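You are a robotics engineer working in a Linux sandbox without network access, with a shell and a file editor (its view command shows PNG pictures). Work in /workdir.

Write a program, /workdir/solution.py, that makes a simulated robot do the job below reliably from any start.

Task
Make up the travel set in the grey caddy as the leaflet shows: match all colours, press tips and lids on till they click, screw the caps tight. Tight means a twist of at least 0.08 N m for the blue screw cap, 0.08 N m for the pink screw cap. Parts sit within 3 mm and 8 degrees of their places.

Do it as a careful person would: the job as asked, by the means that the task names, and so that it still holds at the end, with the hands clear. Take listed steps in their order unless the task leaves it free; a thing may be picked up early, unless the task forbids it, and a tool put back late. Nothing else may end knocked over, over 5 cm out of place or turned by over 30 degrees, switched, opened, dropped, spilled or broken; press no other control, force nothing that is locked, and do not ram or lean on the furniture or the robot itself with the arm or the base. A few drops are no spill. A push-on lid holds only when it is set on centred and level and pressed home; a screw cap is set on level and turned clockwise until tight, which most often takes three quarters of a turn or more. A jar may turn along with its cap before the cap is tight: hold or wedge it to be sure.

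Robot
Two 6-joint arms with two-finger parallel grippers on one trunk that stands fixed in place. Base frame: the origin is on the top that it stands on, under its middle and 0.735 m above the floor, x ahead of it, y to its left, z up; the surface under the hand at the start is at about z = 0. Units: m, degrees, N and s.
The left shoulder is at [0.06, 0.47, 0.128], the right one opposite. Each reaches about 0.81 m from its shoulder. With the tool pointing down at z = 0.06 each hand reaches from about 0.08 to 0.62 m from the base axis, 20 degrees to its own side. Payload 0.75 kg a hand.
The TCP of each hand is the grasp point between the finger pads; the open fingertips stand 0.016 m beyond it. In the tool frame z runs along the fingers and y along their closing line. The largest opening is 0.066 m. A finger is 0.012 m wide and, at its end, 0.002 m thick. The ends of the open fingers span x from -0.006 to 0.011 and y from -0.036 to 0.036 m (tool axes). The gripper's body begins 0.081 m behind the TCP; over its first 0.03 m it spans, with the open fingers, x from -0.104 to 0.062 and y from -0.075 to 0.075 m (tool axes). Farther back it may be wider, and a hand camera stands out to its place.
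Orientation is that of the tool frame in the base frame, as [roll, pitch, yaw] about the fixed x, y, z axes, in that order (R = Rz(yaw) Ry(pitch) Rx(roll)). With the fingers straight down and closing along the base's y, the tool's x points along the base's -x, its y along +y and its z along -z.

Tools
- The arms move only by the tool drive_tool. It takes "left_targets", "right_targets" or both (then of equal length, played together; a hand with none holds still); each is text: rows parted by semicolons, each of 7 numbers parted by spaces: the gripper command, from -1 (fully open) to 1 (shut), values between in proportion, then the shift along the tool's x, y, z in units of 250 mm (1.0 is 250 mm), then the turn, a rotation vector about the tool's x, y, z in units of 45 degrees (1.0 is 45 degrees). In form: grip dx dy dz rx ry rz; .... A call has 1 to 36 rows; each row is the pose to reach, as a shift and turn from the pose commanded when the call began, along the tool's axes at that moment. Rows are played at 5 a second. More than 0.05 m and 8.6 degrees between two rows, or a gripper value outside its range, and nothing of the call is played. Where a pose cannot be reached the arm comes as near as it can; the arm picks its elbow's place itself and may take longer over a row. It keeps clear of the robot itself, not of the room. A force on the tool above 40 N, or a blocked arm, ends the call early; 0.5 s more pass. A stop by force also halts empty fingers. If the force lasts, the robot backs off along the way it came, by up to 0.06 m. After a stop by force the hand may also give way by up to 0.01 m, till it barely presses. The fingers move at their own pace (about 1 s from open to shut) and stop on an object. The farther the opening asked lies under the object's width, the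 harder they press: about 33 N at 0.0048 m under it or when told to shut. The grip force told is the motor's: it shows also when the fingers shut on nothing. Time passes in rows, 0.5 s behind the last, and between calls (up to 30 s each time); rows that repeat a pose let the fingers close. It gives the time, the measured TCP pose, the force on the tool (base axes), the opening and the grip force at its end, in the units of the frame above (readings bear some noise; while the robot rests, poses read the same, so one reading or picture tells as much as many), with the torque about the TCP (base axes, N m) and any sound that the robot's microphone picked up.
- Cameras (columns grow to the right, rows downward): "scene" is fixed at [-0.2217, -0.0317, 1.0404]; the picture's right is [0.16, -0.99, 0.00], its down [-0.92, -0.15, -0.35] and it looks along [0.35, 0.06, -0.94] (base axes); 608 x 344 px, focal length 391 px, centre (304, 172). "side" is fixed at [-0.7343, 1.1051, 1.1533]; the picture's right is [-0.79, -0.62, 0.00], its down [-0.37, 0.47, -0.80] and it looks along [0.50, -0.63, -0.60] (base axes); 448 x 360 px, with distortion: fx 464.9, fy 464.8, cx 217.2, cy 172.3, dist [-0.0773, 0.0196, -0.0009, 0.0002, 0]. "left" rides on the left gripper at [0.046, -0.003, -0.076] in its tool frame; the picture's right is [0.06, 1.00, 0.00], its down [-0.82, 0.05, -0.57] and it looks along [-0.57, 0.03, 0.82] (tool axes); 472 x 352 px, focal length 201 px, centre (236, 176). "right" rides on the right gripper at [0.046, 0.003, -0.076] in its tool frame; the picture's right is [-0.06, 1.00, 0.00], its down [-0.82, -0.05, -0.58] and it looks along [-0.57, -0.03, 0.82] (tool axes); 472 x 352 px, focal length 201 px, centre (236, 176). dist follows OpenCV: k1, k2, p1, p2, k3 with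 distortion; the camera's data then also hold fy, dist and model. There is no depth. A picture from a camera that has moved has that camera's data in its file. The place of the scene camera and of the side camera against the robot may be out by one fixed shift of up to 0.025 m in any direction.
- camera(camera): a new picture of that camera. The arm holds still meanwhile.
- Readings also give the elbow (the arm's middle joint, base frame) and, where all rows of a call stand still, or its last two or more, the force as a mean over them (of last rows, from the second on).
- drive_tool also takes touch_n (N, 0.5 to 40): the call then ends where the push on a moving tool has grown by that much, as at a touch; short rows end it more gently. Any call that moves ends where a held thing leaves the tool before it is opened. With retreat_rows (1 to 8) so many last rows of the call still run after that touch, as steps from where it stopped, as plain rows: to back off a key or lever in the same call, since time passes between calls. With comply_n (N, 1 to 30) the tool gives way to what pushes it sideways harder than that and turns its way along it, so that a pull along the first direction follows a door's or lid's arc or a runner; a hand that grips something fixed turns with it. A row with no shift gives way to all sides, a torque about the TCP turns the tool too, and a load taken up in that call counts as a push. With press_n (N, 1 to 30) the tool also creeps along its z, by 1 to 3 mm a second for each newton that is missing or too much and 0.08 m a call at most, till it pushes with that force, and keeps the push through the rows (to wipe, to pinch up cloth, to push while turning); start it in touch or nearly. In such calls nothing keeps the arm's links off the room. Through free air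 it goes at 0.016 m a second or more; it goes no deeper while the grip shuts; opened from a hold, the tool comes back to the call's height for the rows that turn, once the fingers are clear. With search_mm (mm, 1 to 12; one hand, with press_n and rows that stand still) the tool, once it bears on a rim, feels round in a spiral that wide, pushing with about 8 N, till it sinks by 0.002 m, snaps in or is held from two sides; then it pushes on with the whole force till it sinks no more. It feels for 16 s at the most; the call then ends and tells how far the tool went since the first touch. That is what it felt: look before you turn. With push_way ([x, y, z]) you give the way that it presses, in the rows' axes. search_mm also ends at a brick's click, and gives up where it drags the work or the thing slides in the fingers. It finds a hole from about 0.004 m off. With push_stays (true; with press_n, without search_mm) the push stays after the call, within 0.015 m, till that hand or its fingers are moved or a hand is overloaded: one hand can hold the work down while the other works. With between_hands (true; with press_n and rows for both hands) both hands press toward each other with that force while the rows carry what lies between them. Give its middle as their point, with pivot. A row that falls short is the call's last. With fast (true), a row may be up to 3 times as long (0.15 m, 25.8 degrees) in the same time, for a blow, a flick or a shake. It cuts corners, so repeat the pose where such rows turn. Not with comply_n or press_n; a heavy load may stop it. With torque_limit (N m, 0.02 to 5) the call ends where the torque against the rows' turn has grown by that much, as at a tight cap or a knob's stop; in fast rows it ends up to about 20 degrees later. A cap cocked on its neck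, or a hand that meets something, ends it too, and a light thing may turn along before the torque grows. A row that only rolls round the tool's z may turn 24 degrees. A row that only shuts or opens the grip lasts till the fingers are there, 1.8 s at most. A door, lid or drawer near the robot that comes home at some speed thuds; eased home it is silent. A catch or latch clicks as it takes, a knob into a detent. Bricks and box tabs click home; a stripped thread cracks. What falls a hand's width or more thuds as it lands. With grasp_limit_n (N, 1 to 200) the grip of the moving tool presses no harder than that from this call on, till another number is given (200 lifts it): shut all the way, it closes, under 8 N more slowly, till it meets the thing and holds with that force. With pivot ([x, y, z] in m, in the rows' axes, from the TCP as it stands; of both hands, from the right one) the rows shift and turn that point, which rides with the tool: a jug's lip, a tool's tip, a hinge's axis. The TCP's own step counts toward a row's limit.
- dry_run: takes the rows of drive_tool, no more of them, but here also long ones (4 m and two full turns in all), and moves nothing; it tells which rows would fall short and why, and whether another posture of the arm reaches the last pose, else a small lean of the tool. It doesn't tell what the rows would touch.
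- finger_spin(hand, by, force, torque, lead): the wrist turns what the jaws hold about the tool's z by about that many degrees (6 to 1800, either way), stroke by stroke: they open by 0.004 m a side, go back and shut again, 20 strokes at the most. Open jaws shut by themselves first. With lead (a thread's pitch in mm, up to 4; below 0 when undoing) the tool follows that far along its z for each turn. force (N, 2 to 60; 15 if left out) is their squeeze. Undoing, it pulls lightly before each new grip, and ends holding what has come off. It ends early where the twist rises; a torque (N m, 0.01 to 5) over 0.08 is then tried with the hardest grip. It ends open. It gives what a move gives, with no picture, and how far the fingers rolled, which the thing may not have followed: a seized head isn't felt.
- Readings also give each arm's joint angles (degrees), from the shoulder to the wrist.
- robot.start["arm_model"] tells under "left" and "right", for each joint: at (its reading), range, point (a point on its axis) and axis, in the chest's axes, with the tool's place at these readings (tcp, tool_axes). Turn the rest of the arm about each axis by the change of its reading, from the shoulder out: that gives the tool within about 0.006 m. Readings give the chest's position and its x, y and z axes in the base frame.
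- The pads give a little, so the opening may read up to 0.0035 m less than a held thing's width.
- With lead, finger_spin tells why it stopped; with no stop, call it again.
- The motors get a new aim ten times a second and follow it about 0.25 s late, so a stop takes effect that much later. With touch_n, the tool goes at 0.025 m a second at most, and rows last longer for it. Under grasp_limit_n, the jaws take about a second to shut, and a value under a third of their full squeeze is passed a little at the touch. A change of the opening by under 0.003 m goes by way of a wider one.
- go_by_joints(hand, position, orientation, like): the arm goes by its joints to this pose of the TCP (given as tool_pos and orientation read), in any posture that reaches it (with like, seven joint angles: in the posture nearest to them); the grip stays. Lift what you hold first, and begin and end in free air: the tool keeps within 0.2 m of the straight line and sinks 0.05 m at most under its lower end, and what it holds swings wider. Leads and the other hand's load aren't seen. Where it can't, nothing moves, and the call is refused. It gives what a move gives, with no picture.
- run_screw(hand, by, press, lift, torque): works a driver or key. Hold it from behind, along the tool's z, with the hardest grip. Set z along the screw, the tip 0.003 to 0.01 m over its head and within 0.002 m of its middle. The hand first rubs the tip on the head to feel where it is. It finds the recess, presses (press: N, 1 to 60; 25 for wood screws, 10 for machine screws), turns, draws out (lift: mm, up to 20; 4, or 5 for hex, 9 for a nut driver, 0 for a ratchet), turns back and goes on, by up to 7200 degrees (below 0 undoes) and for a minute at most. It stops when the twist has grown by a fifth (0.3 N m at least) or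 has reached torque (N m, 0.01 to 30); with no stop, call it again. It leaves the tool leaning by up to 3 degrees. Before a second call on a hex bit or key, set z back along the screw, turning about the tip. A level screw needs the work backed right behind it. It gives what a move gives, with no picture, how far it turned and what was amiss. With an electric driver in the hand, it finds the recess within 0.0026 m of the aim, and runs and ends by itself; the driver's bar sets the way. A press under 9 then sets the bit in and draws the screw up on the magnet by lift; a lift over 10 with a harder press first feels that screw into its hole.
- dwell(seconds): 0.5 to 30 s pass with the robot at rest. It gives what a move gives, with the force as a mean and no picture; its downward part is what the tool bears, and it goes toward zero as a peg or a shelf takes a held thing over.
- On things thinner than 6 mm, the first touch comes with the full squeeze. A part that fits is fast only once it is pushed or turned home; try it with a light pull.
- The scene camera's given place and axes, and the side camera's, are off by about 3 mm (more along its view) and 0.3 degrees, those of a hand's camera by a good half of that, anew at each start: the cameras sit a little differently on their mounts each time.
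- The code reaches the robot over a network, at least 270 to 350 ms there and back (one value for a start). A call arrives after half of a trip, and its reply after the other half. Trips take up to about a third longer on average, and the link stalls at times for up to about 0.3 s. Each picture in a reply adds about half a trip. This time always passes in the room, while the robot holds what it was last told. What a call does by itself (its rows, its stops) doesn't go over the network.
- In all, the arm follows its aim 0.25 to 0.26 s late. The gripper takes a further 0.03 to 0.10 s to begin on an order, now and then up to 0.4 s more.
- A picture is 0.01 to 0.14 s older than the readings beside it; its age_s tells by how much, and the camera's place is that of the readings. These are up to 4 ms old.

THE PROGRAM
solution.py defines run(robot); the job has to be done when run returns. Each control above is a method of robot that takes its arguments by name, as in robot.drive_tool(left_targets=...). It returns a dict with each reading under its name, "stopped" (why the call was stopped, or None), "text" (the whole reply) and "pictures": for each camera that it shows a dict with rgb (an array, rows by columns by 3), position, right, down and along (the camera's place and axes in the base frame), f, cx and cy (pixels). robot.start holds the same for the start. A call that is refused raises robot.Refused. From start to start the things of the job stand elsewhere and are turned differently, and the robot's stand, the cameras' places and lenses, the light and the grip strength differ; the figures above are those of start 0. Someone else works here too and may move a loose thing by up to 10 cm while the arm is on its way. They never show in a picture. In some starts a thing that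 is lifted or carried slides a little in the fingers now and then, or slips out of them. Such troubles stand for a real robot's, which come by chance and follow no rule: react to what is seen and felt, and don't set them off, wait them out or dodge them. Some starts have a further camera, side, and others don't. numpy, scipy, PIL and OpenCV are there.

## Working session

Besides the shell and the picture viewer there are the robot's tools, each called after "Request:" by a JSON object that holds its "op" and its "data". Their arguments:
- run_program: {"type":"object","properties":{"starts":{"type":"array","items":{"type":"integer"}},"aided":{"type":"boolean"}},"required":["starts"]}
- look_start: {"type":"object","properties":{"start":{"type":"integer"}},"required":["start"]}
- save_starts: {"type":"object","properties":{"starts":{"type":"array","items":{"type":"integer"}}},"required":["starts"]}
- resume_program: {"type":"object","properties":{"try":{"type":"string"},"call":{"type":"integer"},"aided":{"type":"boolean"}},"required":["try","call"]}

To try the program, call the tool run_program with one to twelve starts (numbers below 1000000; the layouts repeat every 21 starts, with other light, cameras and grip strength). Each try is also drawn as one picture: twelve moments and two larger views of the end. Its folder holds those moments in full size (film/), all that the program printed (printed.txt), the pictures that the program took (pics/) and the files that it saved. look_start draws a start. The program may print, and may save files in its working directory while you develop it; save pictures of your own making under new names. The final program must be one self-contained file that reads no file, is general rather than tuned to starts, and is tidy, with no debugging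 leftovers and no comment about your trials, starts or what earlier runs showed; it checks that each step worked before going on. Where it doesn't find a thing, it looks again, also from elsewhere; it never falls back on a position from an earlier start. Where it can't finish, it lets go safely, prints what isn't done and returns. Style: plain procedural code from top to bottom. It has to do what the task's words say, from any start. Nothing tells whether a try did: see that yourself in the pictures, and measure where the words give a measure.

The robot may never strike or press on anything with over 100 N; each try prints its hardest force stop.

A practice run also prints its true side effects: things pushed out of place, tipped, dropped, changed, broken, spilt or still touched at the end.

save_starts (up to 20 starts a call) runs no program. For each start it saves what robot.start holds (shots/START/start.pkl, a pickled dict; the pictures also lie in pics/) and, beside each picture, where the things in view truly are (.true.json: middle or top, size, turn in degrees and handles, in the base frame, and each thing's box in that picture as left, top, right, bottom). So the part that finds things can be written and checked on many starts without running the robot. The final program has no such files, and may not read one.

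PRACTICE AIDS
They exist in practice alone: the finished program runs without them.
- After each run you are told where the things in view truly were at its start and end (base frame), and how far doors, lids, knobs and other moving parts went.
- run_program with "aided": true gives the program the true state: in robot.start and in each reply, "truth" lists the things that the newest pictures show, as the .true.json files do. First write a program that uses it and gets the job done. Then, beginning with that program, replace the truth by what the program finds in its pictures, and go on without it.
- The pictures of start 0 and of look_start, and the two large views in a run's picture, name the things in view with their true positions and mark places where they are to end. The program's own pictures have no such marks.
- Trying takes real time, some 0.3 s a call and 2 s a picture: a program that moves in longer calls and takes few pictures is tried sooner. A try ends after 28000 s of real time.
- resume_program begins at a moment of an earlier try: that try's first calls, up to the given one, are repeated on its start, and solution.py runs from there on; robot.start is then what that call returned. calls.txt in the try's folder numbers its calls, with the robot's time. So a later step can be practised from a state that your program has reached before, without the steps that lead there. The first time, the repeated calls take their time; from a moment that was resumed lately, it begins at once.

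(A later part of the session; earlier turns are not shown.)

```bash
cd /workdir; cat src/5_find.py src/6_plan.py
```

```text
# ---------------------------------------------------------------- finding things

def blobs(view, colour, least=4):
    """Middle (pixels) and area of each patch of this colour."""
    mask = ((tone(view, colour) > 0) & (view['fingers'] == 0)).astype(np.uint8)
    _, _, stats, middles = cv2.connectedComponentsWithStats(mask)
    keep = stats[1:, cv2.CC_STAT_AREA] >= least
    return middles[1:][keep], stats[1:, cv2.CC_STAT_AREA][keep]


def on_level(view, at, height):
    """Where the rays through these pixels meet a level plane."""
    rays = rotated(view['camera'], np.c_[(at - view['middle']) / view['focal'], np.ones(len(at))])
    eye = view['camera'][:3, 3]
    return eye + rays * ((height - eye[Z]) / np.minimum(rays[:, Z], -1e-3))[..., None]


def on_table(points):
    return (points[..., X] > -0.13) & (points[..., X] < 0.52) & (abs(points[..., Y]) < 0.56)


def caddy_in(view, guesses=(), least=0.6):
    """The caddy's pose as this one view has it, found by pairs of its coloured dots; None if it doesn't show."""
    eye, dots, guesses = view['camera'][:3, 3], [], list(guesses)
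    for colour in ('blue', 'pink', 'green'):
        at, areas = blobs(view, colour, 3)
        points = on_level(view, at, CADDY_TOP * MM)
        usual = np.pi * (DOTS[colour][2] * MM * view['focal'] / mapped(inverse(view['camera']), points)[:, Z]) ** 2
        keep = on_table(points) & (areas < 2.5 * usual) & (areas > 0.15 * usual)
        dots += [(np.r_[DOTS[colour][:2], CADDY_TOP] * MM, point) for point in points[keep]]
    for k, (own_a, a) in enumerate(dots):
        for own_b, b in dots[:k]:
            scale = length(own_b - own_a) / length(b - a)
            if 0.82 < scale < 1.22:
                yaw = np.arctan2(*(b - a)[1::-1]) - np.arctan2(*(own_b - own_a)[1::-1])
                guesses.append(shift(*(eye + scale * (a - eye))) @ turn(Z, yaw) @ shift(*-own_a))
    quick = [fit('caddy', guess, [view], (8, 8, 8, 4, 4, 4), reaches=(6, 4), things={}) for guess in guesses]
    best = None
    for trial in sorted(quick, key=lambda trial: -trial['count'])[:3]:
        trial = fit('caddy', trial['pose'], [view], (20, 20, 20, 8, 8, 8), reaches=(5, 3, 3, 2, 1.5), things={})
        if trial['share'] > least and trial['count'] > (best['count'] if best else 70):
            best = trial
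    return best


def calibrate(sightings):
    """Fits both arms' joint errors and camera mounts to sightings of the caddy; gives the caddy's pose."""
    spread = np.r_[[3 * DEG] * 6, [2 * MM] * 3, [0.2 * DEG] * 3, 0.025 * DEG, 0.02 * DEG, 0.12 * DEG, 4 * MM, 4 * MM, 1.5 * MM]
    guess = upright(shift(z=-sightings[0]['pose'][Z, 3]) @ sightings[0]['pose'])

    def adopt(values):
        for hand, own in zip(HANDS, values[:36].reshape(2, 18) * spread):
            arms[hand].update(error=own[:6], mount=arms[hand]['given mount'] @ nudged(pose(), own[6:12]),
                              flex=FLEX + [0, own[12], own[13], own[14], own[14], 0], base=shift(*own[15:]))
        return nudged(guess, [values[36] * 0.05, values[37] * 0.05, 0, 0, 0, values[38] * 0.2])

    def misses(values):
        caddy, result = adopt(values), [values]
        for hand in HANDS:
            own = [s for s in sightings if s['view']['hand'] == hand]
            if own:
                cameras = tool_pose(hand, np.array([s['view']['q'] for s in own])) @ arms[hand]['mount']
                result += [s['scale'] @ offset(camera @ s['seen'], caddy) for s, camera in zip(own, cameras)]
        return np.concatenate(result)

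    for sighting in sightings:
        play_of_joints = jacobian(sighting['view']['hand'], sighting['view']['q'], guess[:3, 3]) * 0.04 * DEG
        doubt = np.linalg.inv(sighting['information'] + np.eye(6)) + play_of_joints @ play_of_joints.T
        sighting['scale'] = np.linalg.cholesky(np.linalg.inv(doubt)).T
    values = least_squares(misses, np.zeros(39), max_nfev=8).x
    values = least_squares(misses, values, loss='soft_l1', max_nfev=10).x
    for sighting, miss in zip(sorted(sightings, key=lambda s: s['view']['hand']), misses(values)[39:].reshape(-1, 6)):
        sighting['miss'] = length(miss)
    return adopt(values)


def balance_colours(views):
    for hand in HANDS:
        colours = np.vstack([view['raw'][::4, ::4][view['fingers'][::4, ::4] == 0] for view in views if view['hand'] == hand])
        plain = colours[(colours.min(1) > 100) & (colours.max(1) < 245) & (colours.min(1) > 0.72 * colours.max(1))]
        cast = np.median(plain / plain.mean(1, keepdims=True), 0)
        arms[hand]['balance'] = cast.max() / cast


def sight_caddy(views, guesses=()):
    sightings = []
    for view in views:
        found = caddy_in(prepare(view), guesses)
        if found:
            sightings.append({**found, 'view': view, 'seen': inverse(view['camera']) @ found['pose']})
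    return sightings


# ---------------------------------------------------------------- finding parts

# Tilts in which each kind of part comes to rest on a level face, and others to try for one that leans on something.
RESTS = {'bottle': ((0, 90), (50,)), 'cap': ((0, 90, 180), ()), 'tip': ((0, 104, 65), ()), 'lid': ((0, 90, 180), (20,)),
         'case': ((0,), ()), 'applicator': ((90,), (0,)), 'mirror': ((90,), (0,)), 'board': ((0,), ())}
# What each board holds upright, and where.
HOLDERS = {'left board': ('applicator', (0, 65, 8)), 'right board': ('mirror', (0, 66, 8))}
HELD_UPRIGHT = ('applicator', 'mirror')
# The turn about its axis that leaves a part as it was; those not named are round.
SYMMETRY = {'bottle': 90, 'case': 360, 'mirror': 360}
# Radii of rings that span the hollow of a cap or lid.
HOLLOW = {'cap': (2.5, 4.5, 6.5, 9.7), 'lid': (2, 5, 8, 10, 11.3, 12.5)}
LOOSE = ('blue bottle', 'pink bottle', 'blue cap', 'pink cap', 'blue tip', 'pink tip', 'green lid', 'case', 'white lid')


def kind(name):
    return name.split()[-1]


def middle_of(name, frame):
    return mapped(frame, SHAPES[name]['centre'])


def ground(points):
    """Height of the table, board or caddy under each point."""
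    heights = np.zeros(points.shape[:-1])
    for name, top in (('left board', BOARD_TOP), ('right board', BOARD_TOP), ('caddy', CADDY_TOP)):
        if name in place:
            over = (abs(mapped(inverse(place[name]), points)[..., :2]) < SHAPES[name]['half'][:2] - 1.5 * MM).all(-1)
            heights[over] = top * MM
    return heights


def dropped(name, frames):
    """The poses, raised or lowered till the thing touches the ground."""
    if name in ('leaflet', 'case', *HOLDERS):
        return frames
    points = mapped(frames, SHAPES[name]['hull'])
    return shift(z=(ground(points) - points[..., Z]).max(-1)) @ frames


def silhouette(view, name):
    mask = np.zeros(view['fingers'].shape, np.uint8)
    local = mapped(inverse(view['camera']) @ place[name], SHAPES[name]['hull'])
    if local[:, Z].min() > 0.02:
        outline = cv2.convexHull(np.round(pixels(view, local)).astype(np.int32))
        cv2.polylines(cv2.fillConvexPoly(mask, outline, 1), [outline], True, 1, 3)
    return mask


def evidence(view, name):
    """What each pixel says for a thing's colour, and whether it has a say at all.

    Pixels that the fingers or other parts account for have none; colour on the leaflet or off the table counts less.
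    """
    if 'plain' not in view:
        at = np.mgrid[:view['fingers'].shape[0]:4, :view['fingers'].shape[1]:4][::-1].reshape(2, -1).T + 1.5
        floor, eye = on_level(view, at, 0), view['camera'][:3, 3]
        plain = on_table(floor)
        if name != 'leaflet':
            near, far = mapped(inverse(place['leaflet']), eye), mapped(inverse(place['leaflet']), floor)
            on_panel = near + (far - near) * (near[Z] / (near[Z] - far[:, Z:]))
            plain &= (far[:, Z] > 0) | (abs(on_panel - SHAPES['leaflet']['centre']) > SHAPES['leaflet']['half'])[:, :2].any(1)
        plain = cv2.resize(plain.reshape(-1, (view['fingers'].shape[1] + 3) // 4).astype(np.float32), view['fingers'].shape[::-1])
        if name != 'leaflet':
            view['plain'] = plain
    say = 1 - view['fingers']
    for other in SEATS:
        if other in place and other != name:
            say &= 1 - silhouette(view, other)
    most = 0.4 + 0.6 * (plain if name == 'leaflet' else view['plain'])
    colour = cv2.dilate(tone(view, SHAPES[name]['colour']), np.ones((3, 3) if name == 'case' else (1, 1)))
    return cv2.merge([np.clip(colour, -0.3 if name == 'case' else -0.8, most) * say, say.astype(np.float32)])


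def coverage(name, frames, views, maps, stride=1):
    """For each pose: how much of the picture speaks for it less how much against it, and how much has a say."""
    stride = 1 if name == 'white lid' else stride
    total, skin = np.zeros(frames.shape[:-2] + (2,)), SHAPES[name]['skin'][::stride]
    shows = rotated(frames, unit(skin[:, 3:]))[..., Z] > (0.5 if name == 'white lid' else -2)
    for view, image in zip(views, maps):
        seen = inverse(view['camera']) @ frames
        local, faces = mapped(seen, skin[:, :3]), rotated(seen, skin[:, 3:])
        sizes = np.maximum(-(faces * local).sum(-1), 0) * shows * (local[..., Z] > 0.03) / np.maximum(local[..., Z], 0.03) ** 3
        weight = stride * view['focal'] ** 2 * length(middle_of(name, seen))[..., None] / 0.25
        total += weight * (sample(image, pixels(view, local)) * sizes[..., None]).sum(-2)
    return total[..., 0], total[..., 1]


def views_on(point, views, things):
    """Indices of the views that have the point in sight."""
    chosen = []
    for k, view in enumerate(views):
        local = mapped(inverse(view['camera']), point)
        inside = (abs(pixels(view, local) - view['middle']) < view['middle'] + 20).all()
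        if local[Z] > 0.03 and inside and not hidden(view, point[None], things)[0]:
            chosen.append(k)
    return chosen


def rest_poses(name):
    """The ways in which a thing may lie, with the middle of what shows in its colour at the origin."""
    if name == 'leaflet':
        return turn(Z, np.arange(-120, -59, 10) * DEG) @ turn(X, 62 * DEG) @ shift(*-SHAPES[name]['skin'][:, :3].mean(0))
    about = SHAPES[name]['skin'][:, :3].mean(0)
    frames = []
    for tilt in sum(RESTS[kind(name)], ()):
        span = 360 if tilt % 180 else {'board': 180, 'mirror': 180, 'bottle': 90}.get(kind(name), 1)
        frames.append(turn(Z, np.arange(0, span, 22.5) * DEG) @ turn(X, tilt * DEG) @ shift(*-about))
    frames = np.concatenate(frames)
    return shift(z=-mapped(frames, SHAPES[name]['hull'])[..., Z].max(-1)) @ frames if name == 'white lid' else frames


def patches(image, level):
    """Middle (pixels) and area of each patch over this level, save the faint ones."""
    _, labels, stats, middles = cv2.connectedComponentsWithStats((image > level).astype(np.uint8))
    return [(middles[k], stats[k, cv2.CC_STAT_AREA]) for k in np.unique(labels[image > max(level, 0.45)])]


def seeds_of(name, views, maps):
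    """Rest poses laid on each patch of the thing's colour."""
    rests = rest_poses(name)
    usual = length(SHAPES[name]['skin'][:, 3:]).sum() / 4
    heights = -mapped(rests, SHAPES[name]['hull'])[..., Z].min(-1)
    if name in ('leaflet', 'case'):
        heights = -rests[:, Z, 3] + 4 * MM * (name == 'case')
    for view, image in zip(views, maps):
        for at, area in patches(image[..., 0], 0.15) + patches(image[..., 0], 0.7) * (name == 'white lid'):
            points = on_level(view, at[None], heights[:, None])[:, 0]
            share = area / usual * (length(points[0] - view['camera'][:3, 3]) / view['focal']) ** 2
            if area >= 5 and 0.08 < share < 6 and on_table(points[0]) and SIDE.get(name.split()[0], 0) * points[0, Y] >= 0:
                frames = shift(*points.T) @ rests
                lifts = (dropped(name, frames) - frames)[:, Z, 3]
                yield points[0] + lifts[0] * UP, dropped(name, shift(*on_level(view, at[None], (heights + lifts)[:, None])[:, 0].T) @ rests)


def improved(name, frame, views, maps):
    """Searches round a pose for one that covers its colour better."""
    rng = np.random.default_rng(0)
    size = SHAPES[name]['half'][:2].min() * 1.4
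    tipping = 0 if name in ('leaflet', *HOLDERS) else 8 * DEG
    spread = np.r_[[min(0.3 * size, 0.02) + 0.002] * 2, 0.003 * (name == 'case'), tipping, tipping, 12 * DEG]
    for scale in (1, 1, 0.7, 0.5, 0.35, 0.25):
        about = pose(position=mapped(frame, SHAPES[name]['skin'][:, :3].mean(0)))
        steps = rng.normal(0, 1, (48, 6)) * spread * scale * rng.integers(0, 2, (48, 2))[:, [0, 0, 0, 1, 1, 0]]
        frames = dropped(name, nudged(about, steps) @ inverse(about) @ frame)
        frame = frames[coverage(name, frames, views, maps, 2)[0].argmax()]
    return frame


def candidates(name, views, count=5):
    """The likeliest poses of a thing, each with the views that show it."""
    maps = [evidence(view, name) for view in views]
    blocking = {other: place[other] for other in ('mast', 'mast foot', 'caddy', 'left base', 'right base')}
    solid = {other: frame for other, frame in all_but(name, 'table', 'caddy', *HOLDERS).items()}
    found = []
    for point, frames in seeds_of(name, views, maps):
        some = views_on(point, views, blocking if name == 'leaflet' else {**blocking, 'leaflet': place['leaflet']})
        gains = coverage(name, frames, [views[k] for k in some], [maps[k] for k in some], 4)[0]
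        for k in np.argsort(-gains)[:3]:
            if gains[k] > 0:
                found.append((gains[k], frames[k], some))
    chosen = []
    for _, frame, some in sorted(found, key=lambda entry: -entry[0]):
        if name != 'leaflet' and distance(mapped(frame, SHAPES[name]['hull']), solid, 0.0).min() < -0.008:
            continue
        if all(length(middle_of(name, frame) - middle_of(name, other)) > 0.012 or frame[:3, Z] @ other[:3, Z] < 0.8 for other, _ in chosen):
            chosen.append((frame, some))
        if len(chosen) == count:
            break
    for frame, some in chosen:
        own, own_maps = [views[k] for k in some], [maps[k] for k in some]
        yield improved(name, frame, own, own_maps), own, own_maps


def centre_of(name, frame):
    return pose(position=middle_of(name, frame))


def may_lean(name, frame, flat=False):
    """Whether anything stands close enough for the part to lean on; a flat part needs something low under its higher side."""
    points = mapped(frame, SHAPES[name]['centre'] + SHAPES[name]['half'] * np.mgrid[-1:1:9j, -1:1:9j, -1:1:9j].reshape(3, -1).T)
    points = points[(points - middle_of(name, frame))[:, :2] @ frame[:2, Z] * frame[Z, Z] * flat <= 0]
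    points[:, Z] = ground(points) + 4.5 * MM
    return distance(points, all_but(name, *(FURNITURE if flat else ())), 0.004).min() < 0.004


def settled(name, frame, leaning):
    """The pose in which a part found about so would rest on a level face; None if it leans too much for that."""
    tilt = min(RESTS[kind(name)][0] + RESTS[kind(name)][1][:kind(name) in HELD_UPRIGHT], key=lambda tilt: abs(tilt * DEG - lean(frame)))
< truncated lines 286-413 >
...ts axis.
PINCHES = {'bottle': ((0, 38, 7, 26, SQUARE), (0, 34, 4, 26, SQUARE), (0, 34, 4, 32.5, DIAGONAL)),
           'tip': ((0, 15.5, 3, 11, ROUND), (0, 17, 2, 11, ROUND), (0, 8, 4, 14.5, ROUND)),
           'cap': ((0, 21, 8, 23, ROUND), (0, 19, 4, 23, ROUND)),
           'lid': ((0, 6.5, 4, 29, ROUND), (0, 5.5, 1.5, 29, ROUND)),
           'case': ((18, 14, 2.5, 24, CROSSWISE), (-18, 14, 2.5, 24, CROSSWISE)),
           'mirror': ((0, 33, 7, 4, (0, 180)), (0, 45, 7, 4, (0, 180)), (0, 38, -1, 48, (90, 270))),
           'applicator': ((0, 36, 6, 12, ROUND), (0, 36, 2, 12, ROUND))}
SLANTS = np.arange(-168, 169, 12) * DEG
# A mirror that has fallen flat may go in any of these ways round.
MIRROR_TWINS = shift(z=0.029) @ turn(X, np.pi * np.array([0, 0, 1, 1])) @ turn(Z, np.pi * np.array([0, 1, 0, 1])) @ shift(z=-0.029)
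# What it costs to set a part down on the way and take it anew.
DETOUR = 2.0


def hold_of(pinch, slant, spin):
    """A part's pose in the tool frame."""
    x, z, inset = np.array(pinch[:3]) * MM
    return shift(PAD_MIDDLE, 0, FINGERTIP - inset) @ turn(Y, np.pi + slant) @ turn(Z, -spin) @ shift(-x, 0, -z)


def comfort(hand, tools, opening, things, leeway=0.0):
    """For each series of tool poses, a cost that grows near limits and obstacles (inf: impossible)."""
    q = joints_for(hand, tools)
    spare = np.minimum(q - JOINT_RANGE[0], JOINT_RANGE[1] - q) / DEG
    cost = (np.clip(1 - spare / [12, 12, 28, 20, 25, 15], 0, 1) ** 2).sum(-1).max(-1) * 3
    cost[~(spare + leeway / 2 > [4, 4, 6, 4, 4, 4]).all((-1, -2))] = np.inf
    cost[~(abs(np.diff(q, axis=-2)) < 35 * DEG).all((-1, -2))] = np.inf
    body = {name: frame for name, frame in things.items() if name in FURNITURE and name != 'table' or name == 'leaflet'}
    floor = {name: frame for name, frame in things.items() if name in ('table', 'caddy', *HOLDERS)}
    rest = {name: frame for name, frame in things.items() if name not in body and name not in floor}
    for group, least, ample in ((floor, -0.3, 2.5), (rest, 1, 7), (body, 3, 16), (None, 0, 18)):
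        good = np.isfinite(cost)
        if good.any():
            flat = q[good].reshape(-1, 6)
            if group is None:
                gaps = self_clearance(hand, flat, opening, home(other_hand(hand)), ample * MM)
            else:
                gaps = clearance(hand, flat, opening, group, None, ample * MM)
            gaps = gaps.reshape(good.sum(), -1).min(1) / MM
            cost[good] += np.where(gaps + leeway < least, np.inf, 3 * ((ample - gaps) / (ample - least)) ** 2)
    return cost


def cheapest(hand, tools, openings, things, leeway=0.0):
    """Cost of each series of tool poses with the best of the openings (each with its own cost), and that opening."""
    costs = np.array([comfort(hand, tools, opening, things, leeway) + extra for opening, extra in openings])
    return costs.min(0), np.array(openings)[costs.argmin(0), 0]


def approach(grasp):
    """Tool poses on the way to a grasp, from the last look on, and up again."""
    return np.stack([grasp @ shift(z=-0.04), grasp @ shift(z=-0.018), grasp, raised(grasp, 0.025), raised(grasp, 0.06)], -3)


def grasps_of(name, frame, hand, things, leeway=0.0):
    """The ways in which the hand can take a part that lies so."""
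    grasps, twins = [], MIRROR_TWINS if name == 'mirror' and abs(frame[Z, Z]) < 0.7 else [pose()]
    for twin, (rank, pinch) in product(twins, enumerate(PINCHES[kind(name)])):
        width, spins = pinch[3] * MM, np.array(pinch[4]) * DEG
        finger = FINGER_BALLS + [0, width / 2, 0, 0]
        balls = np.vstack([finger, finger * [1, -1, 1, 1], HAND_BALLS])
        holds = hold_of(pinch, SLANTS[:, None], spins)
        tools = frame @ twin @ inverse(holds)
        fits = (tools[..., Z, Z] < -0.45) & (abs(tools[..., Z, Y]) < 0.4)
        fits[fits] = (depth_outside(name, holds[fits], balls[:, :3]) - balls[:, 3]).min(-1) > -0.6 * MM
        tools = tools[fits]
        tight = -(depth_outside(name, holds[fits], balls[:, :3] + [0, 0, 0.002]) - balls[:, 3]).min(-1) / MM
        costs, openings = cheapest(hand, approach(tools), ((width + 0.018, 0), (width + 0.011, 0.6), (width + 0.006, 1.8)), things, leeway)
        costs += (lean(tools @ turn(X, np.pi)) / (40 * DEG)) ** 2 + (tools[:, Z, Y] / 0.2) ** 2 + 0.3 * rank ** 3 + np.clip(tight - 0.6, 0, 1)
        # Taken aslant, a tip may meet the pads only with its pointed end and be squeezed out.
        costs += (kind(name) == 'tip') * (abs(abs(SLANTS[np.nonzero(fits)[0]]) - 60 * DEG) < 20 * DEG)
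        for tried_name, tried_tool in session['tried']:
            near = length((tools - tried_tool)[:, :3].reshape(-1, 12) * ([1, 1, 1, 30] * 3))
            costs += 3 * (tried_name == name) * np.exp(-(near / 0.7) ** 2)
        for cost, opening, slant, spin in zip(costs, openings, *np.nonzero(fits)):
            if np.isfinite(cost):
                grasps.append({'cost': cost, 'effort': cost + leeway, 'hand': hand, 'pinch': pinch, 'slant': SLANTS[slant],
                               'spin': spins[spin], 'opening': opening, 'twin': twin})
    return grasps


def best_plan(name, grasps, goal, depth, things):
    """The best of the grasps for setting the part down at the goal, coming from depth above it; None if none will do."""
    step = SYMMETRY.get(kind(name), 15) * DEG
    known, best = {}, None
    for grasp in sorted(grasps, key=lambda grasp: grasp['cost']):
        cost = grasp['cost'] + ((grasp['slant'] - 4 * DEG) / (45 * DEG)) ** 2 * (depth > 0)
        if best and cost >= best['cost'] or depth > 0 and abs(grasp['slant']) > 90 * DEG:
            continue
        spin = (grasp['spin'] + 1e-6) % step
        key = grasp['hand'], grasp['pinch'], grasp['slant'], round(spin, 3)
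        if key not in known:
            width, turns = grasp['pinch'][3] * MM, np.arange(0, 359 * DEG, step)
            tools = goal @ turn(Z, turns) @ inverse(hold_of(grasp['pinch'], grasp['slant'], spin))
            series = np.stack([raised(tools, height) for height in (0, depth / 2 + 0.01, depth + 0.025, depth + 0.06)], 1)
            costs, releases = cheapest(grasp['hand'], series, ((width + 0.01, 0), (width + 0.005, 0.5)), things)
            costs += (tools[:, Z, Y] / 0.2) ** 2 + (depth == 0) * (lean(tools @ turn(X, np.pi)) / (40 * DEG)) ** 2
            known[key] = costs.min(), releases[costs.argmin()], turns[costs.argmin()]
        extra, release, turned = known[key]
        if cost + extra < (best['cost'] if best else np.inf):
            best = {**grasp, 'cost': cost + extra, 'release': release, 'turn': turned + spin - grasp['spin']}
    return best


def free_spots(name, hand, shared=False):
    """Open, level places that the hand reaches with ease, or that lie toward the other hand; the best first."""
    grid = np.mgrid[0.0:0.44:0.02, -0.1 if shared else 0.08:0.44:0.02, 0:1].reshape(3, -1).T * [1, SIDE[hand], 1]
    around = ground(grid[:, None] + rotated(turn(Z, np.arange(0, 360, 30) * DEG), [0.045, 0, 0]))
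    grid[:, Z] = around.max(1)
    room = distance(grid + 0.012 * UP, all_but(name, 'table', *HOLDERS), 0.1)
    level = (np.ptp(around, axis=1) == 0) & (distance(grid + 0.004 * UP, all_but(name, 'table'), 0.01) > 0.003)
    for board in HOLDERS:
        if board in place:
            posts = mapped(place[board], np.c_[SHAPES[board]['blocks'][1:, :2], np.zeros(3)])
            level &= length((grid[:, None] - posts)[..., :2]).min(1) > 0.05
    awkward = length(grid - SHOULDER[other_hand(hand)]) if shared else 0.4 * abs(length((grid - SHOULDER[hand])[:, :2]) - 0.3)
    merit = room - awkward - ~level
    spots = []
    for k in np.argsort(-merit):
        if len(spots) < 2 and level[k] and room[k] > 0.04 and all(length(grid[k] - spot) > 0.08 for spot in spots):
            spots.append(grid[k])
    return spots


def resting_poses(name, spot):
    """The ways in which a part can be left on this spot."""
    frames = []
    for tilt in RESTS[kind(name)][0][:2]:
        span = 360 if tilt or name == 'case' else 1
        frames += list(turn(Z, np.arange(0, span, 40) * DEG) @ turn(X, tilt * DEG) @ shift(*-SHAPES[name]['centre']))
    return [shift(*spot) @ raised(frame, -mapped(frame, SHAPES[name]['hull'])[:, Z].min()) for frame in frames]


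def plan_for(name, aside=False):
    """How to bring the part to its seat or, where that is awkward, first to a better place (its 'stop'); None if there is no way."""
    if kind(name) not in SYMMETRY:
        axis = place[name][:3, Z]
        place[name] = shift(*place[name][:3, 3]) @ turn(Z, np.arctan2(axis[Y], axis[X])) @ turn(Y, lean(place[name]))
    things, detour = all_but(name), DETOUR * (1 + 2 * session['moved'].count(name))
    seat, depth = None if aside else seat_of(name), SEATS[name][2] * MM
    # A part that seems to lie a little above or under the ground is on it, so the fingers have that much room.
    frame = dropped(name, place[name])
    frame = frame if abs(frame - place[name])[Z, 3] < 0.0045 else place[name]
    for leeway in (0, 2, 4.5):
        grasps = {hand: grasps_of(name, frame, hand, things, leeway) for hand in HANDS}
        best = None if aside else best_plan(name, grasps['left'] + grasps['right'], seat, depth, things)
        for hand in sorted(HANDS, key=lambda hand: -SIDE[hand] * place[name][Y, 3]):
            if not grasps[hand] or best and best['cost'] < min(grasp['cost'] for grasp in grasps[hand]) + detour:
                continue
            spots = free_spots(name, hand) + free_spots(name, hand, shared=True)[:session['moved'].count(name)]
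            for stop in (stop for spot in spots for stop in resting_poses(name, spot)):
                first = best_plan(name, grasps[hand], stop, 0, things)
                if not first or best and first['cost'] + detour > best['cost']:
                    continue
                second = {'cost': 0} if aside else (best_plan(name, grasps_of(name, stop, hand, things), seat, depth, things)
                                                    or best_plan(name, grasps_of(name, stop, other_hand(hand), things), seat, depth, things))
                cost = first['cost'] + detour + (second['cost'] if second else 30)
                if not best or cost < best['cost']:
                    best = {**first, 'cost': cost, 'stop': stop}
        if best:
            return best
    return None


def pushers(name, way):
    """Costs, hands and tool poses with which the shut fingertips stand right behind the part, ready to push it this way."""
    frame, things = dropped(name, place[name]), all_but(name)
    spots = mapped(frame, SHAPES[name]['hull'][::3]) - 0.004 * way - 0.002 * UP
    spots[:, Z] = np.maximum(spots[:, Z], ground(spots) + 0.002)
    spots = spots[(distance(spots + 0.002 * UP, {**things, name: frame}, 0.01) > 0.002)
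                  & (depth_outside(name, frame, spots + 0.007 * way + 0.002 * UP) < 0)]
    levers = spots - middle_of(name, frame)
    costs = (np.cross(levers, way)[:, Z] / 0.012) ** 2 + ((spots[:, Z] - ground(spots)) / 0.009) ** 2
    yaw, pitch, roll = np.mgrid[0:360:45, -25:26:25, -25:26:25].reshape(3, -1)
    attitudes = pointing_down(0, 0, 0, yaw + np.arctan2(way[Y], way[X]) / DEG, pitch, roll) @ shift(-PAD_MIDDLE, 0, -FINGERTIP)
    tools = pose(position=spots)[:, None] @ attitudes
    costs = costs[:, None] + (pitch ** 2 + roll ** 2) / 35 ** 2 + 0.5 * (yaw % 180 != 90)
    balls = np.vstack([FINGER_BALLS, FINGER_BALLS * [1, -1, 1, 1]])
    fits = (distance(mapped(tools, balls[:, :3]), {**things, name: frame}, 0.02) - balls[:, 3]).min(-1, initial=1) > -0.5 * MM
    tools, costs = tools[fits], costs[fits]
    series = np.stack([raised(tools, 0.04), raised(tools, 0.015), tools, shift(*0.015 * way) @ tools], 1)
    options = [(cost, hand, tool) for hand in HANDS for cost, tool in zip(costs + comfort(hand, series, SHUT, things, 2), tools)]
    return sorted((option for option in options if np.isfinite(option[0])), key=lambda option: option[0])


def plan_shove(name, limit):
    """The hand, tool pose and step that push a hemmed-in part toward where it can be taken; None if all that costs over the limit."""
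    if limit < 2 or name in HELD_UPRIGHT and lean(place[name]) < 30 * DEG:
        return None
    things, best = all_but(name), (limit, None)
    hull = mapped(dropped(name, place[name]), SHAPES[name]['hull']) + 0.002 * UP
    touch = np.clip(distance(hull, things, 0.01).min(), -3 * MM, 0) - 0.5 * MM
    for way in rotated(turn(Z, heading(place['caddy']) + np.arange(0, 360, 15) * DEG), [1, 0, 0]):
        steps = np.arange(0.005, 0.125, 0.005)[:, None] * way
        steps = steps[np.cumprod(distance(hull + steps[:, None], things, 0.01).min(1) > touch, dtype=bool)][3::4]
        for cost, hand, tool in pushers(name, way)[:1] if len(steps) else ():
            cost += 2 * sum(tried == name and length((tool - other)[:3, 3]) < 0.012 for tried, other in session['tried'])
            reached = np.isfinite(comfort(hand, (pose(position=steps) @ tool)[:, None], SHUT, things, 2))
            for step in steps[np.cumprod(reached, dtype=bool)]:
                effort = cost + length(step) / 0.02
                grasps = grasps_of(name, dropped(name, shift(*step) @ place[name]), hand, things) if effort < best[0] else []
                effort = min([effort + grasp['cost'] for grasp in grasps] + [cost + 22 - length(step) / 0.015])
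                best = min(best, (effort, (hand, tool, step)), key=lambda option: option[0])
    return best[1]


def overhead(hand, tool, opening):
    """Joint angles above this tool pose: clear of any part, as far as the arm can rise there."""
    low = clearance(hand, joints_for(hand, tool), opening, {'table': pose()}, load_of(hand), SAFE_HEIGHT)[0]
    tools = raised(tool, (SAFE_HEIGHT - low) * np.linspace(1, 0, 6))
    good = np.isfinite(comfort(hand, tools[:, None], opening, all_but(arms[hand]['part'])))
    return joints_for(hand, tools[good.argmax() if good.any() else -1])


def viewpoints(point, taken):
    """Hands and joint angles for a look at the point; the best come first, and differ most from the views taken."""
    yaw, pitch, roll = np.mgrid[0:360:30, -25:26:25, -25:26:25].reshape(3, -1)
    tools = pointing_down(*point, yaw, pitch, roll) @ shift(0.026, 0, -0.14)
    tools = raised(tools, np.maximum(SAFE_HEIGHT + 0.025 - tools[:, Z, 3], 0))
    options = []
    for hand in HANDS:
        q, cameras = joints_for(hand, tools), tools @ arms[hand]['mount']
        costs = comfort(hand, tools[:, None], OPEN, place) + 0.3 * abs(q - arms[hand]['q']).max(1) + (not parked(other_hand(hand)))
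        for view in taken:
            costs += 3 * np.exp(-(length(cameras[:, :3, 3] - view['camera'][:3, 3]) / 0.1) ** 2)
        for k in np.flatnonzero(np.isfinite(costs)):
            options.append((costs[k] + 5 * hidden({'camera': cameras[k]}, point[None] + 0.03 * UP, all_but(*SEATS))[0], hand, q[k]))
    return [option[1:] for option in sorted(options, key=lambda option: option[0])]
```

```bash
cd /workdir; sed -n 280,405p src/5_find.py; sed -n 1,16p src/6_plan.py
```

```text
    return distance(points, all_but(name, *(FURNITURE if flat else ())), 0.004).min() < 0.004


def settled(name, frame, leaning):
    """The pose in which a part found about so would rest on a level face; None if it leans too much for that."""
    tilt = min(RESTS[kind(name)][0] + RESTS[kind(name)][1][:kind(name) in HELD_UPRIGHT], key=lambda tilt: abs(tilt * DEG - lean(frame)))
    slack = {'tip': 30, 'applicator': 12, 'mirror': 12, 'cap': 11, 'bottle': 4, 'lid': 13, 'case': 3.5}[kind(name)]
    up = rotated(inverse(frame), UP)
    side = unit(up * [1, 1, 0])
    if kind(name) in ('bottle', 'mirror'):
        side = np.round(side)
    wanted = unit(side * np.sin(tilt * DEG) + UP * np.cos(tilt * DEG))
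    about = centre_of(name, frame)
    swing = unit(np.cross(rotated(frame, wanted), UP)) * np.arccos(min(up @ wanted, 1))
    level = nudged(about, np.r_[0, 0, 0, swing]) @ inverse(about) @ frame
    points = mapped(level, SHAPES[name]['hull'])
    lowest = points[points[:, Z] < points[:, Z].min() + 1.5 * MM]
    drop = min(points[:, Z].min() - np.percentile(ground(lowest), (25, 75), method='nearest'), key=abs)
    return None if drop < -6 * MM or leaning and (length(swing) > slack * DEG or drop > 6 * MM) else raised(level, -drop)


def turned_over(name, frame):
    about = shift(*SHAPES[name]['centre'])
    return frame @ about @ turn(X, np.pi) @ inverse(about)


def wrong_way_round(name, frame, views, uneven=0.22, margin=0):
    """Whether the views show the hollow of a cap or lid at the other end; the closed end is all of one tone."""
    votes = 0
    for view in views:
        for sign, end in ((-1, frame), (1, turned_over(name, frame))):
            tones, weight = ring_tones(view, end @ turn(X, np.pi), HOLLOW[kind(name)], all_but(name))
            # A lid's hollow is darkest by its wall; a dark middle is only the hand, mirrored in the top.
            shade = tones.max(0) - tones[2 * (kind(name) == 'lid'):].min(0)
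            votes += sign * weight * np.clip(np.median(shade) - uneven, -0.1, 0.15)
    return votes > margin


def fit_loose(name, expected, views, reaches, known=True):
    """Fits a loose part; one that is found to rest on a level face, or has nothing to lean on, is taken to do so exactly."""
    found = fit(name, expected, views, (4, 4, 2, 6, 6, 8), centre_of(name, expected), reaches=reaches)
    if kind(name) in HOLLOW and wrong_way_round(name, found['pose'], views, margin=0.003 * known):
        expected = turned_over(name, expected)
        found = fit(name, expected, views, (4, 4, 2, 6, 6, 8), centre_of(name, expected), turned_over(name, found['pose']))
    leaning = may_lean(name, found['pose'])
    if leaning and kind(name) == 'lid':
        # A lid has much the same outline whichever way it leans.
        about = centre_of(name, found['pose'])
        tipped = about @ turn(Z, np.arange(0, 360, 60) * DEG) @ turn(X, 22 * DEG) @ shift(*-SHAPES[name]['centre'])
        trials = [fit(name, frame, views, (4, 4, 2, 6, 6, 8), about, reaches=(4, 3, 2, 1.5)) for frame in dropped(name, tipped)]
        trials = [trial for trial in trials if may_lean(name, trial['pose'], flat=True)]
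        found = max([found] + trials, key=lambda trial: trial['count'] * trial['share'])
        leaning = may_lean(name, found['pose'], flat=True) and abs(np.sin(lean(found['pose']))) > np.sin(14 * DEG)
    level = settled(name, found['pose'], leaning)
    if level is not None:
        firm = fit(name, level, views, (3, 3, 1.5, 0.2, 0.2, 3), centre_of(name, level), reaches=(4, 3, 2, 1.5))
        if not leaning or firm['count'] > (0.6 if kind(name) in ('tip', *HELD_UPRIGHT) else 0.85) * found['count']:
            found = firm
    if kind(name) not in SYMMETRY:
        found['pose'] = found['pose'] @ turn(Z, -heading(inverse(expected) @ found['pose']))
    return found


def lookalikes(name, frame, views):
    """Poses that cover the part's colour just as well, as far as their edges make them worth a try."""
    if name == 'case':
        ring = shift(*SHAPES[name]['skin'][:, :3].mean(0))
        spun = upright(frame @ ring) @ turn(Z, np.arange(0, 360, 15) * DEG) @ inverse(ring)
        near = sorted(views, key=lambda view: -len(edges_in_view(name, frame, view, {})[0]) / length(view['camera'][:3, 3] - frame[:3, 3]))
        trials = [fit(name, other, near[:4], (2, 2, 2, 8, 8, 8), frame @ ring, reaches=(5, 4, 2), things={}) for other in spun]
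        return [trial['pose'] for trial in sorted(trials, key=lambda trial: -trial['share'])[:2]]
    return [frame]


def locate(name, views):
    """The best fit of a loose part anywhere in these views, or None."""
    best = None
    for frame, own, maps in [(other, own, maps) for frame, own, maps in candidates(name, views, {'case': 2, 'white lid': 10}.get(name, 5))
                             for other in lookalikes(name, frame, own)]:
        found = fit_loose(name, frame, own, (4, 3, 2, 1.5), known=False)
        gain, area = coverage(name, found['pose'], own, maps)
        found.update(merit=max(gain, 0) * found['share'] ** 2, filled=gain / (area + 1e-6), views=len(own))
        if not best or found['merit'] > best['merit']:
            best = found
    return best


def locate_holder(board, views, least=-1):
    """Finds a board with its part in the holder, if over the least share of that part shows there; tells whether it does."""
    name, spot = HOLDERS[board]
    frames = [frame @ turn(Z, quarter * DEG) for frame, _, _ in candidates(board, views, 2) for quarter in (0, 90)]
    trials = [fit(board, frame, views, (15, 15, 1, 0.2, 0.2, 8), reaches=(14, 10, 6, 4, 2)) for frame in frames]
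    trials += [fit(board, place[board], views, (5, 5, 1, 0.2, 0.2, 3), reaches=(6, 4, 2))] if board in place else []
    if not trials:
        return False
    best = max(trials, key=lambda trial: trial['count'])
    frames = [upright(best['pose']) @ turn(Z, half * DEG) @ shift(z=-best['pose'][Z, 3]) for half in (0, 180)]
    held = [fit(name, frame @ shift(*np.array(spot) * MM), views, (2, 2, 1, 1, 1, 2), reaches=(4, 3, 2, 1.5)) for frame in frames]
    k = int(held[1]['count'] > held[0]['count'])
    dbg('  holder', name, held[k]['share'], held[k]['count'], held[k]['pose'])
    if held[k]['count'] <= least * max(held[k]['total'], 100):
        return False
    place[board], place[name], status[name] = frames[k], held[k]['pose'], 'loose'
    return True


def locate_fixtures(views):
    """Finds the leaflet, the boards and what these hold; tells whether the leaflet showed."""
    def fitted(frame):
        return fit('leaflet', frame, views, (8, 8, 1, 0.3, 0.3, 3), reaches=(8, 6, 4, 3, 2))

    best = fitted(place['leaflet'])
    around = shift(*np.mgrid[0:0.05:0.02, -0.05:0.06:0.025, 0:1].reshape(3, -1)) @ place['leaflet']
    for frame in [frame for frame, _, _ in candidates('leaflet', views, 3)] + list(around):
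        picture = pose(position=mapped(frame, SHAPES['leaflet']['skin'][:, :3].mean(0)))
        turned = picture @ turn(Z, np.arange(-102, -77, 4) * DEG - heading(frame)) @ inverse(picture) @ frame
        best = max([best, *map(fitted, turned)], key=lambda trial: trial['count'])
        if best['share'] > 0.55:
            break
    dbg('  leaflet', best['share'], best['count'])
    place['leaflet'] = fitted(best['pose'])['pose']
    for view in views:
        view.pop('plain', None)
    for board in HOLDERS:
        locate_holder(board, views)
    return best['share'] > 0.4


# ---------------------------------------------------------------- planning grasps

FINGERTIP, PAD_MIDDLE = 16 * MM, 2.5 * MM
ROUND, SQUARE, DIAGONAL = tuple(range(0, 360, 15)), (0, 90, 180, 270), (45, 135, 225, 315)
CROSSWISE = tuple(spin for spin in ROUND if not 45 < spin % 180 < 135)
# Where each kind of part may be pinched: x, z, how far behind the fingertips, the width there, and the closing lines about its axis.
PINCHES = {'bottle': ((0, 38, 7, 26, SQUARE), (0, 34, 4, 26, SQUARE), (0, 34, 4, 32.5, DIAGONAL)),
           'tip': ((0, 15.5, 3, 11, ROUND), (0, 17, 2, 11, ROUND), (0, 8, 4, 14.5, ROUND)),
           'cap': ((0, 21, 8, 23, ROUND), (0, 19, 4, 23, ROUND)),
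           'lid': ((0, 6.5, 4, 29, ROUND), (0, 5.5, 1.5, 29, ROUND)),
           'case': ((18, 14, 2.5, 24, CROSSWISE), (-18, 14, 2.5, 24, CROSSWISE)),
           'mirror': ((0, 33, 7, 4, (0, 180)), (0, 45, 7, 4, (0, 180)), (0, 38, -1, 48, (90, 270))),
           'applicator': ((0, 36, 6, 12, ROUND), (0, 36, 2, 12, ROUND))}
SLANTS = np.arange(-168, 169, 12) * DEG
```

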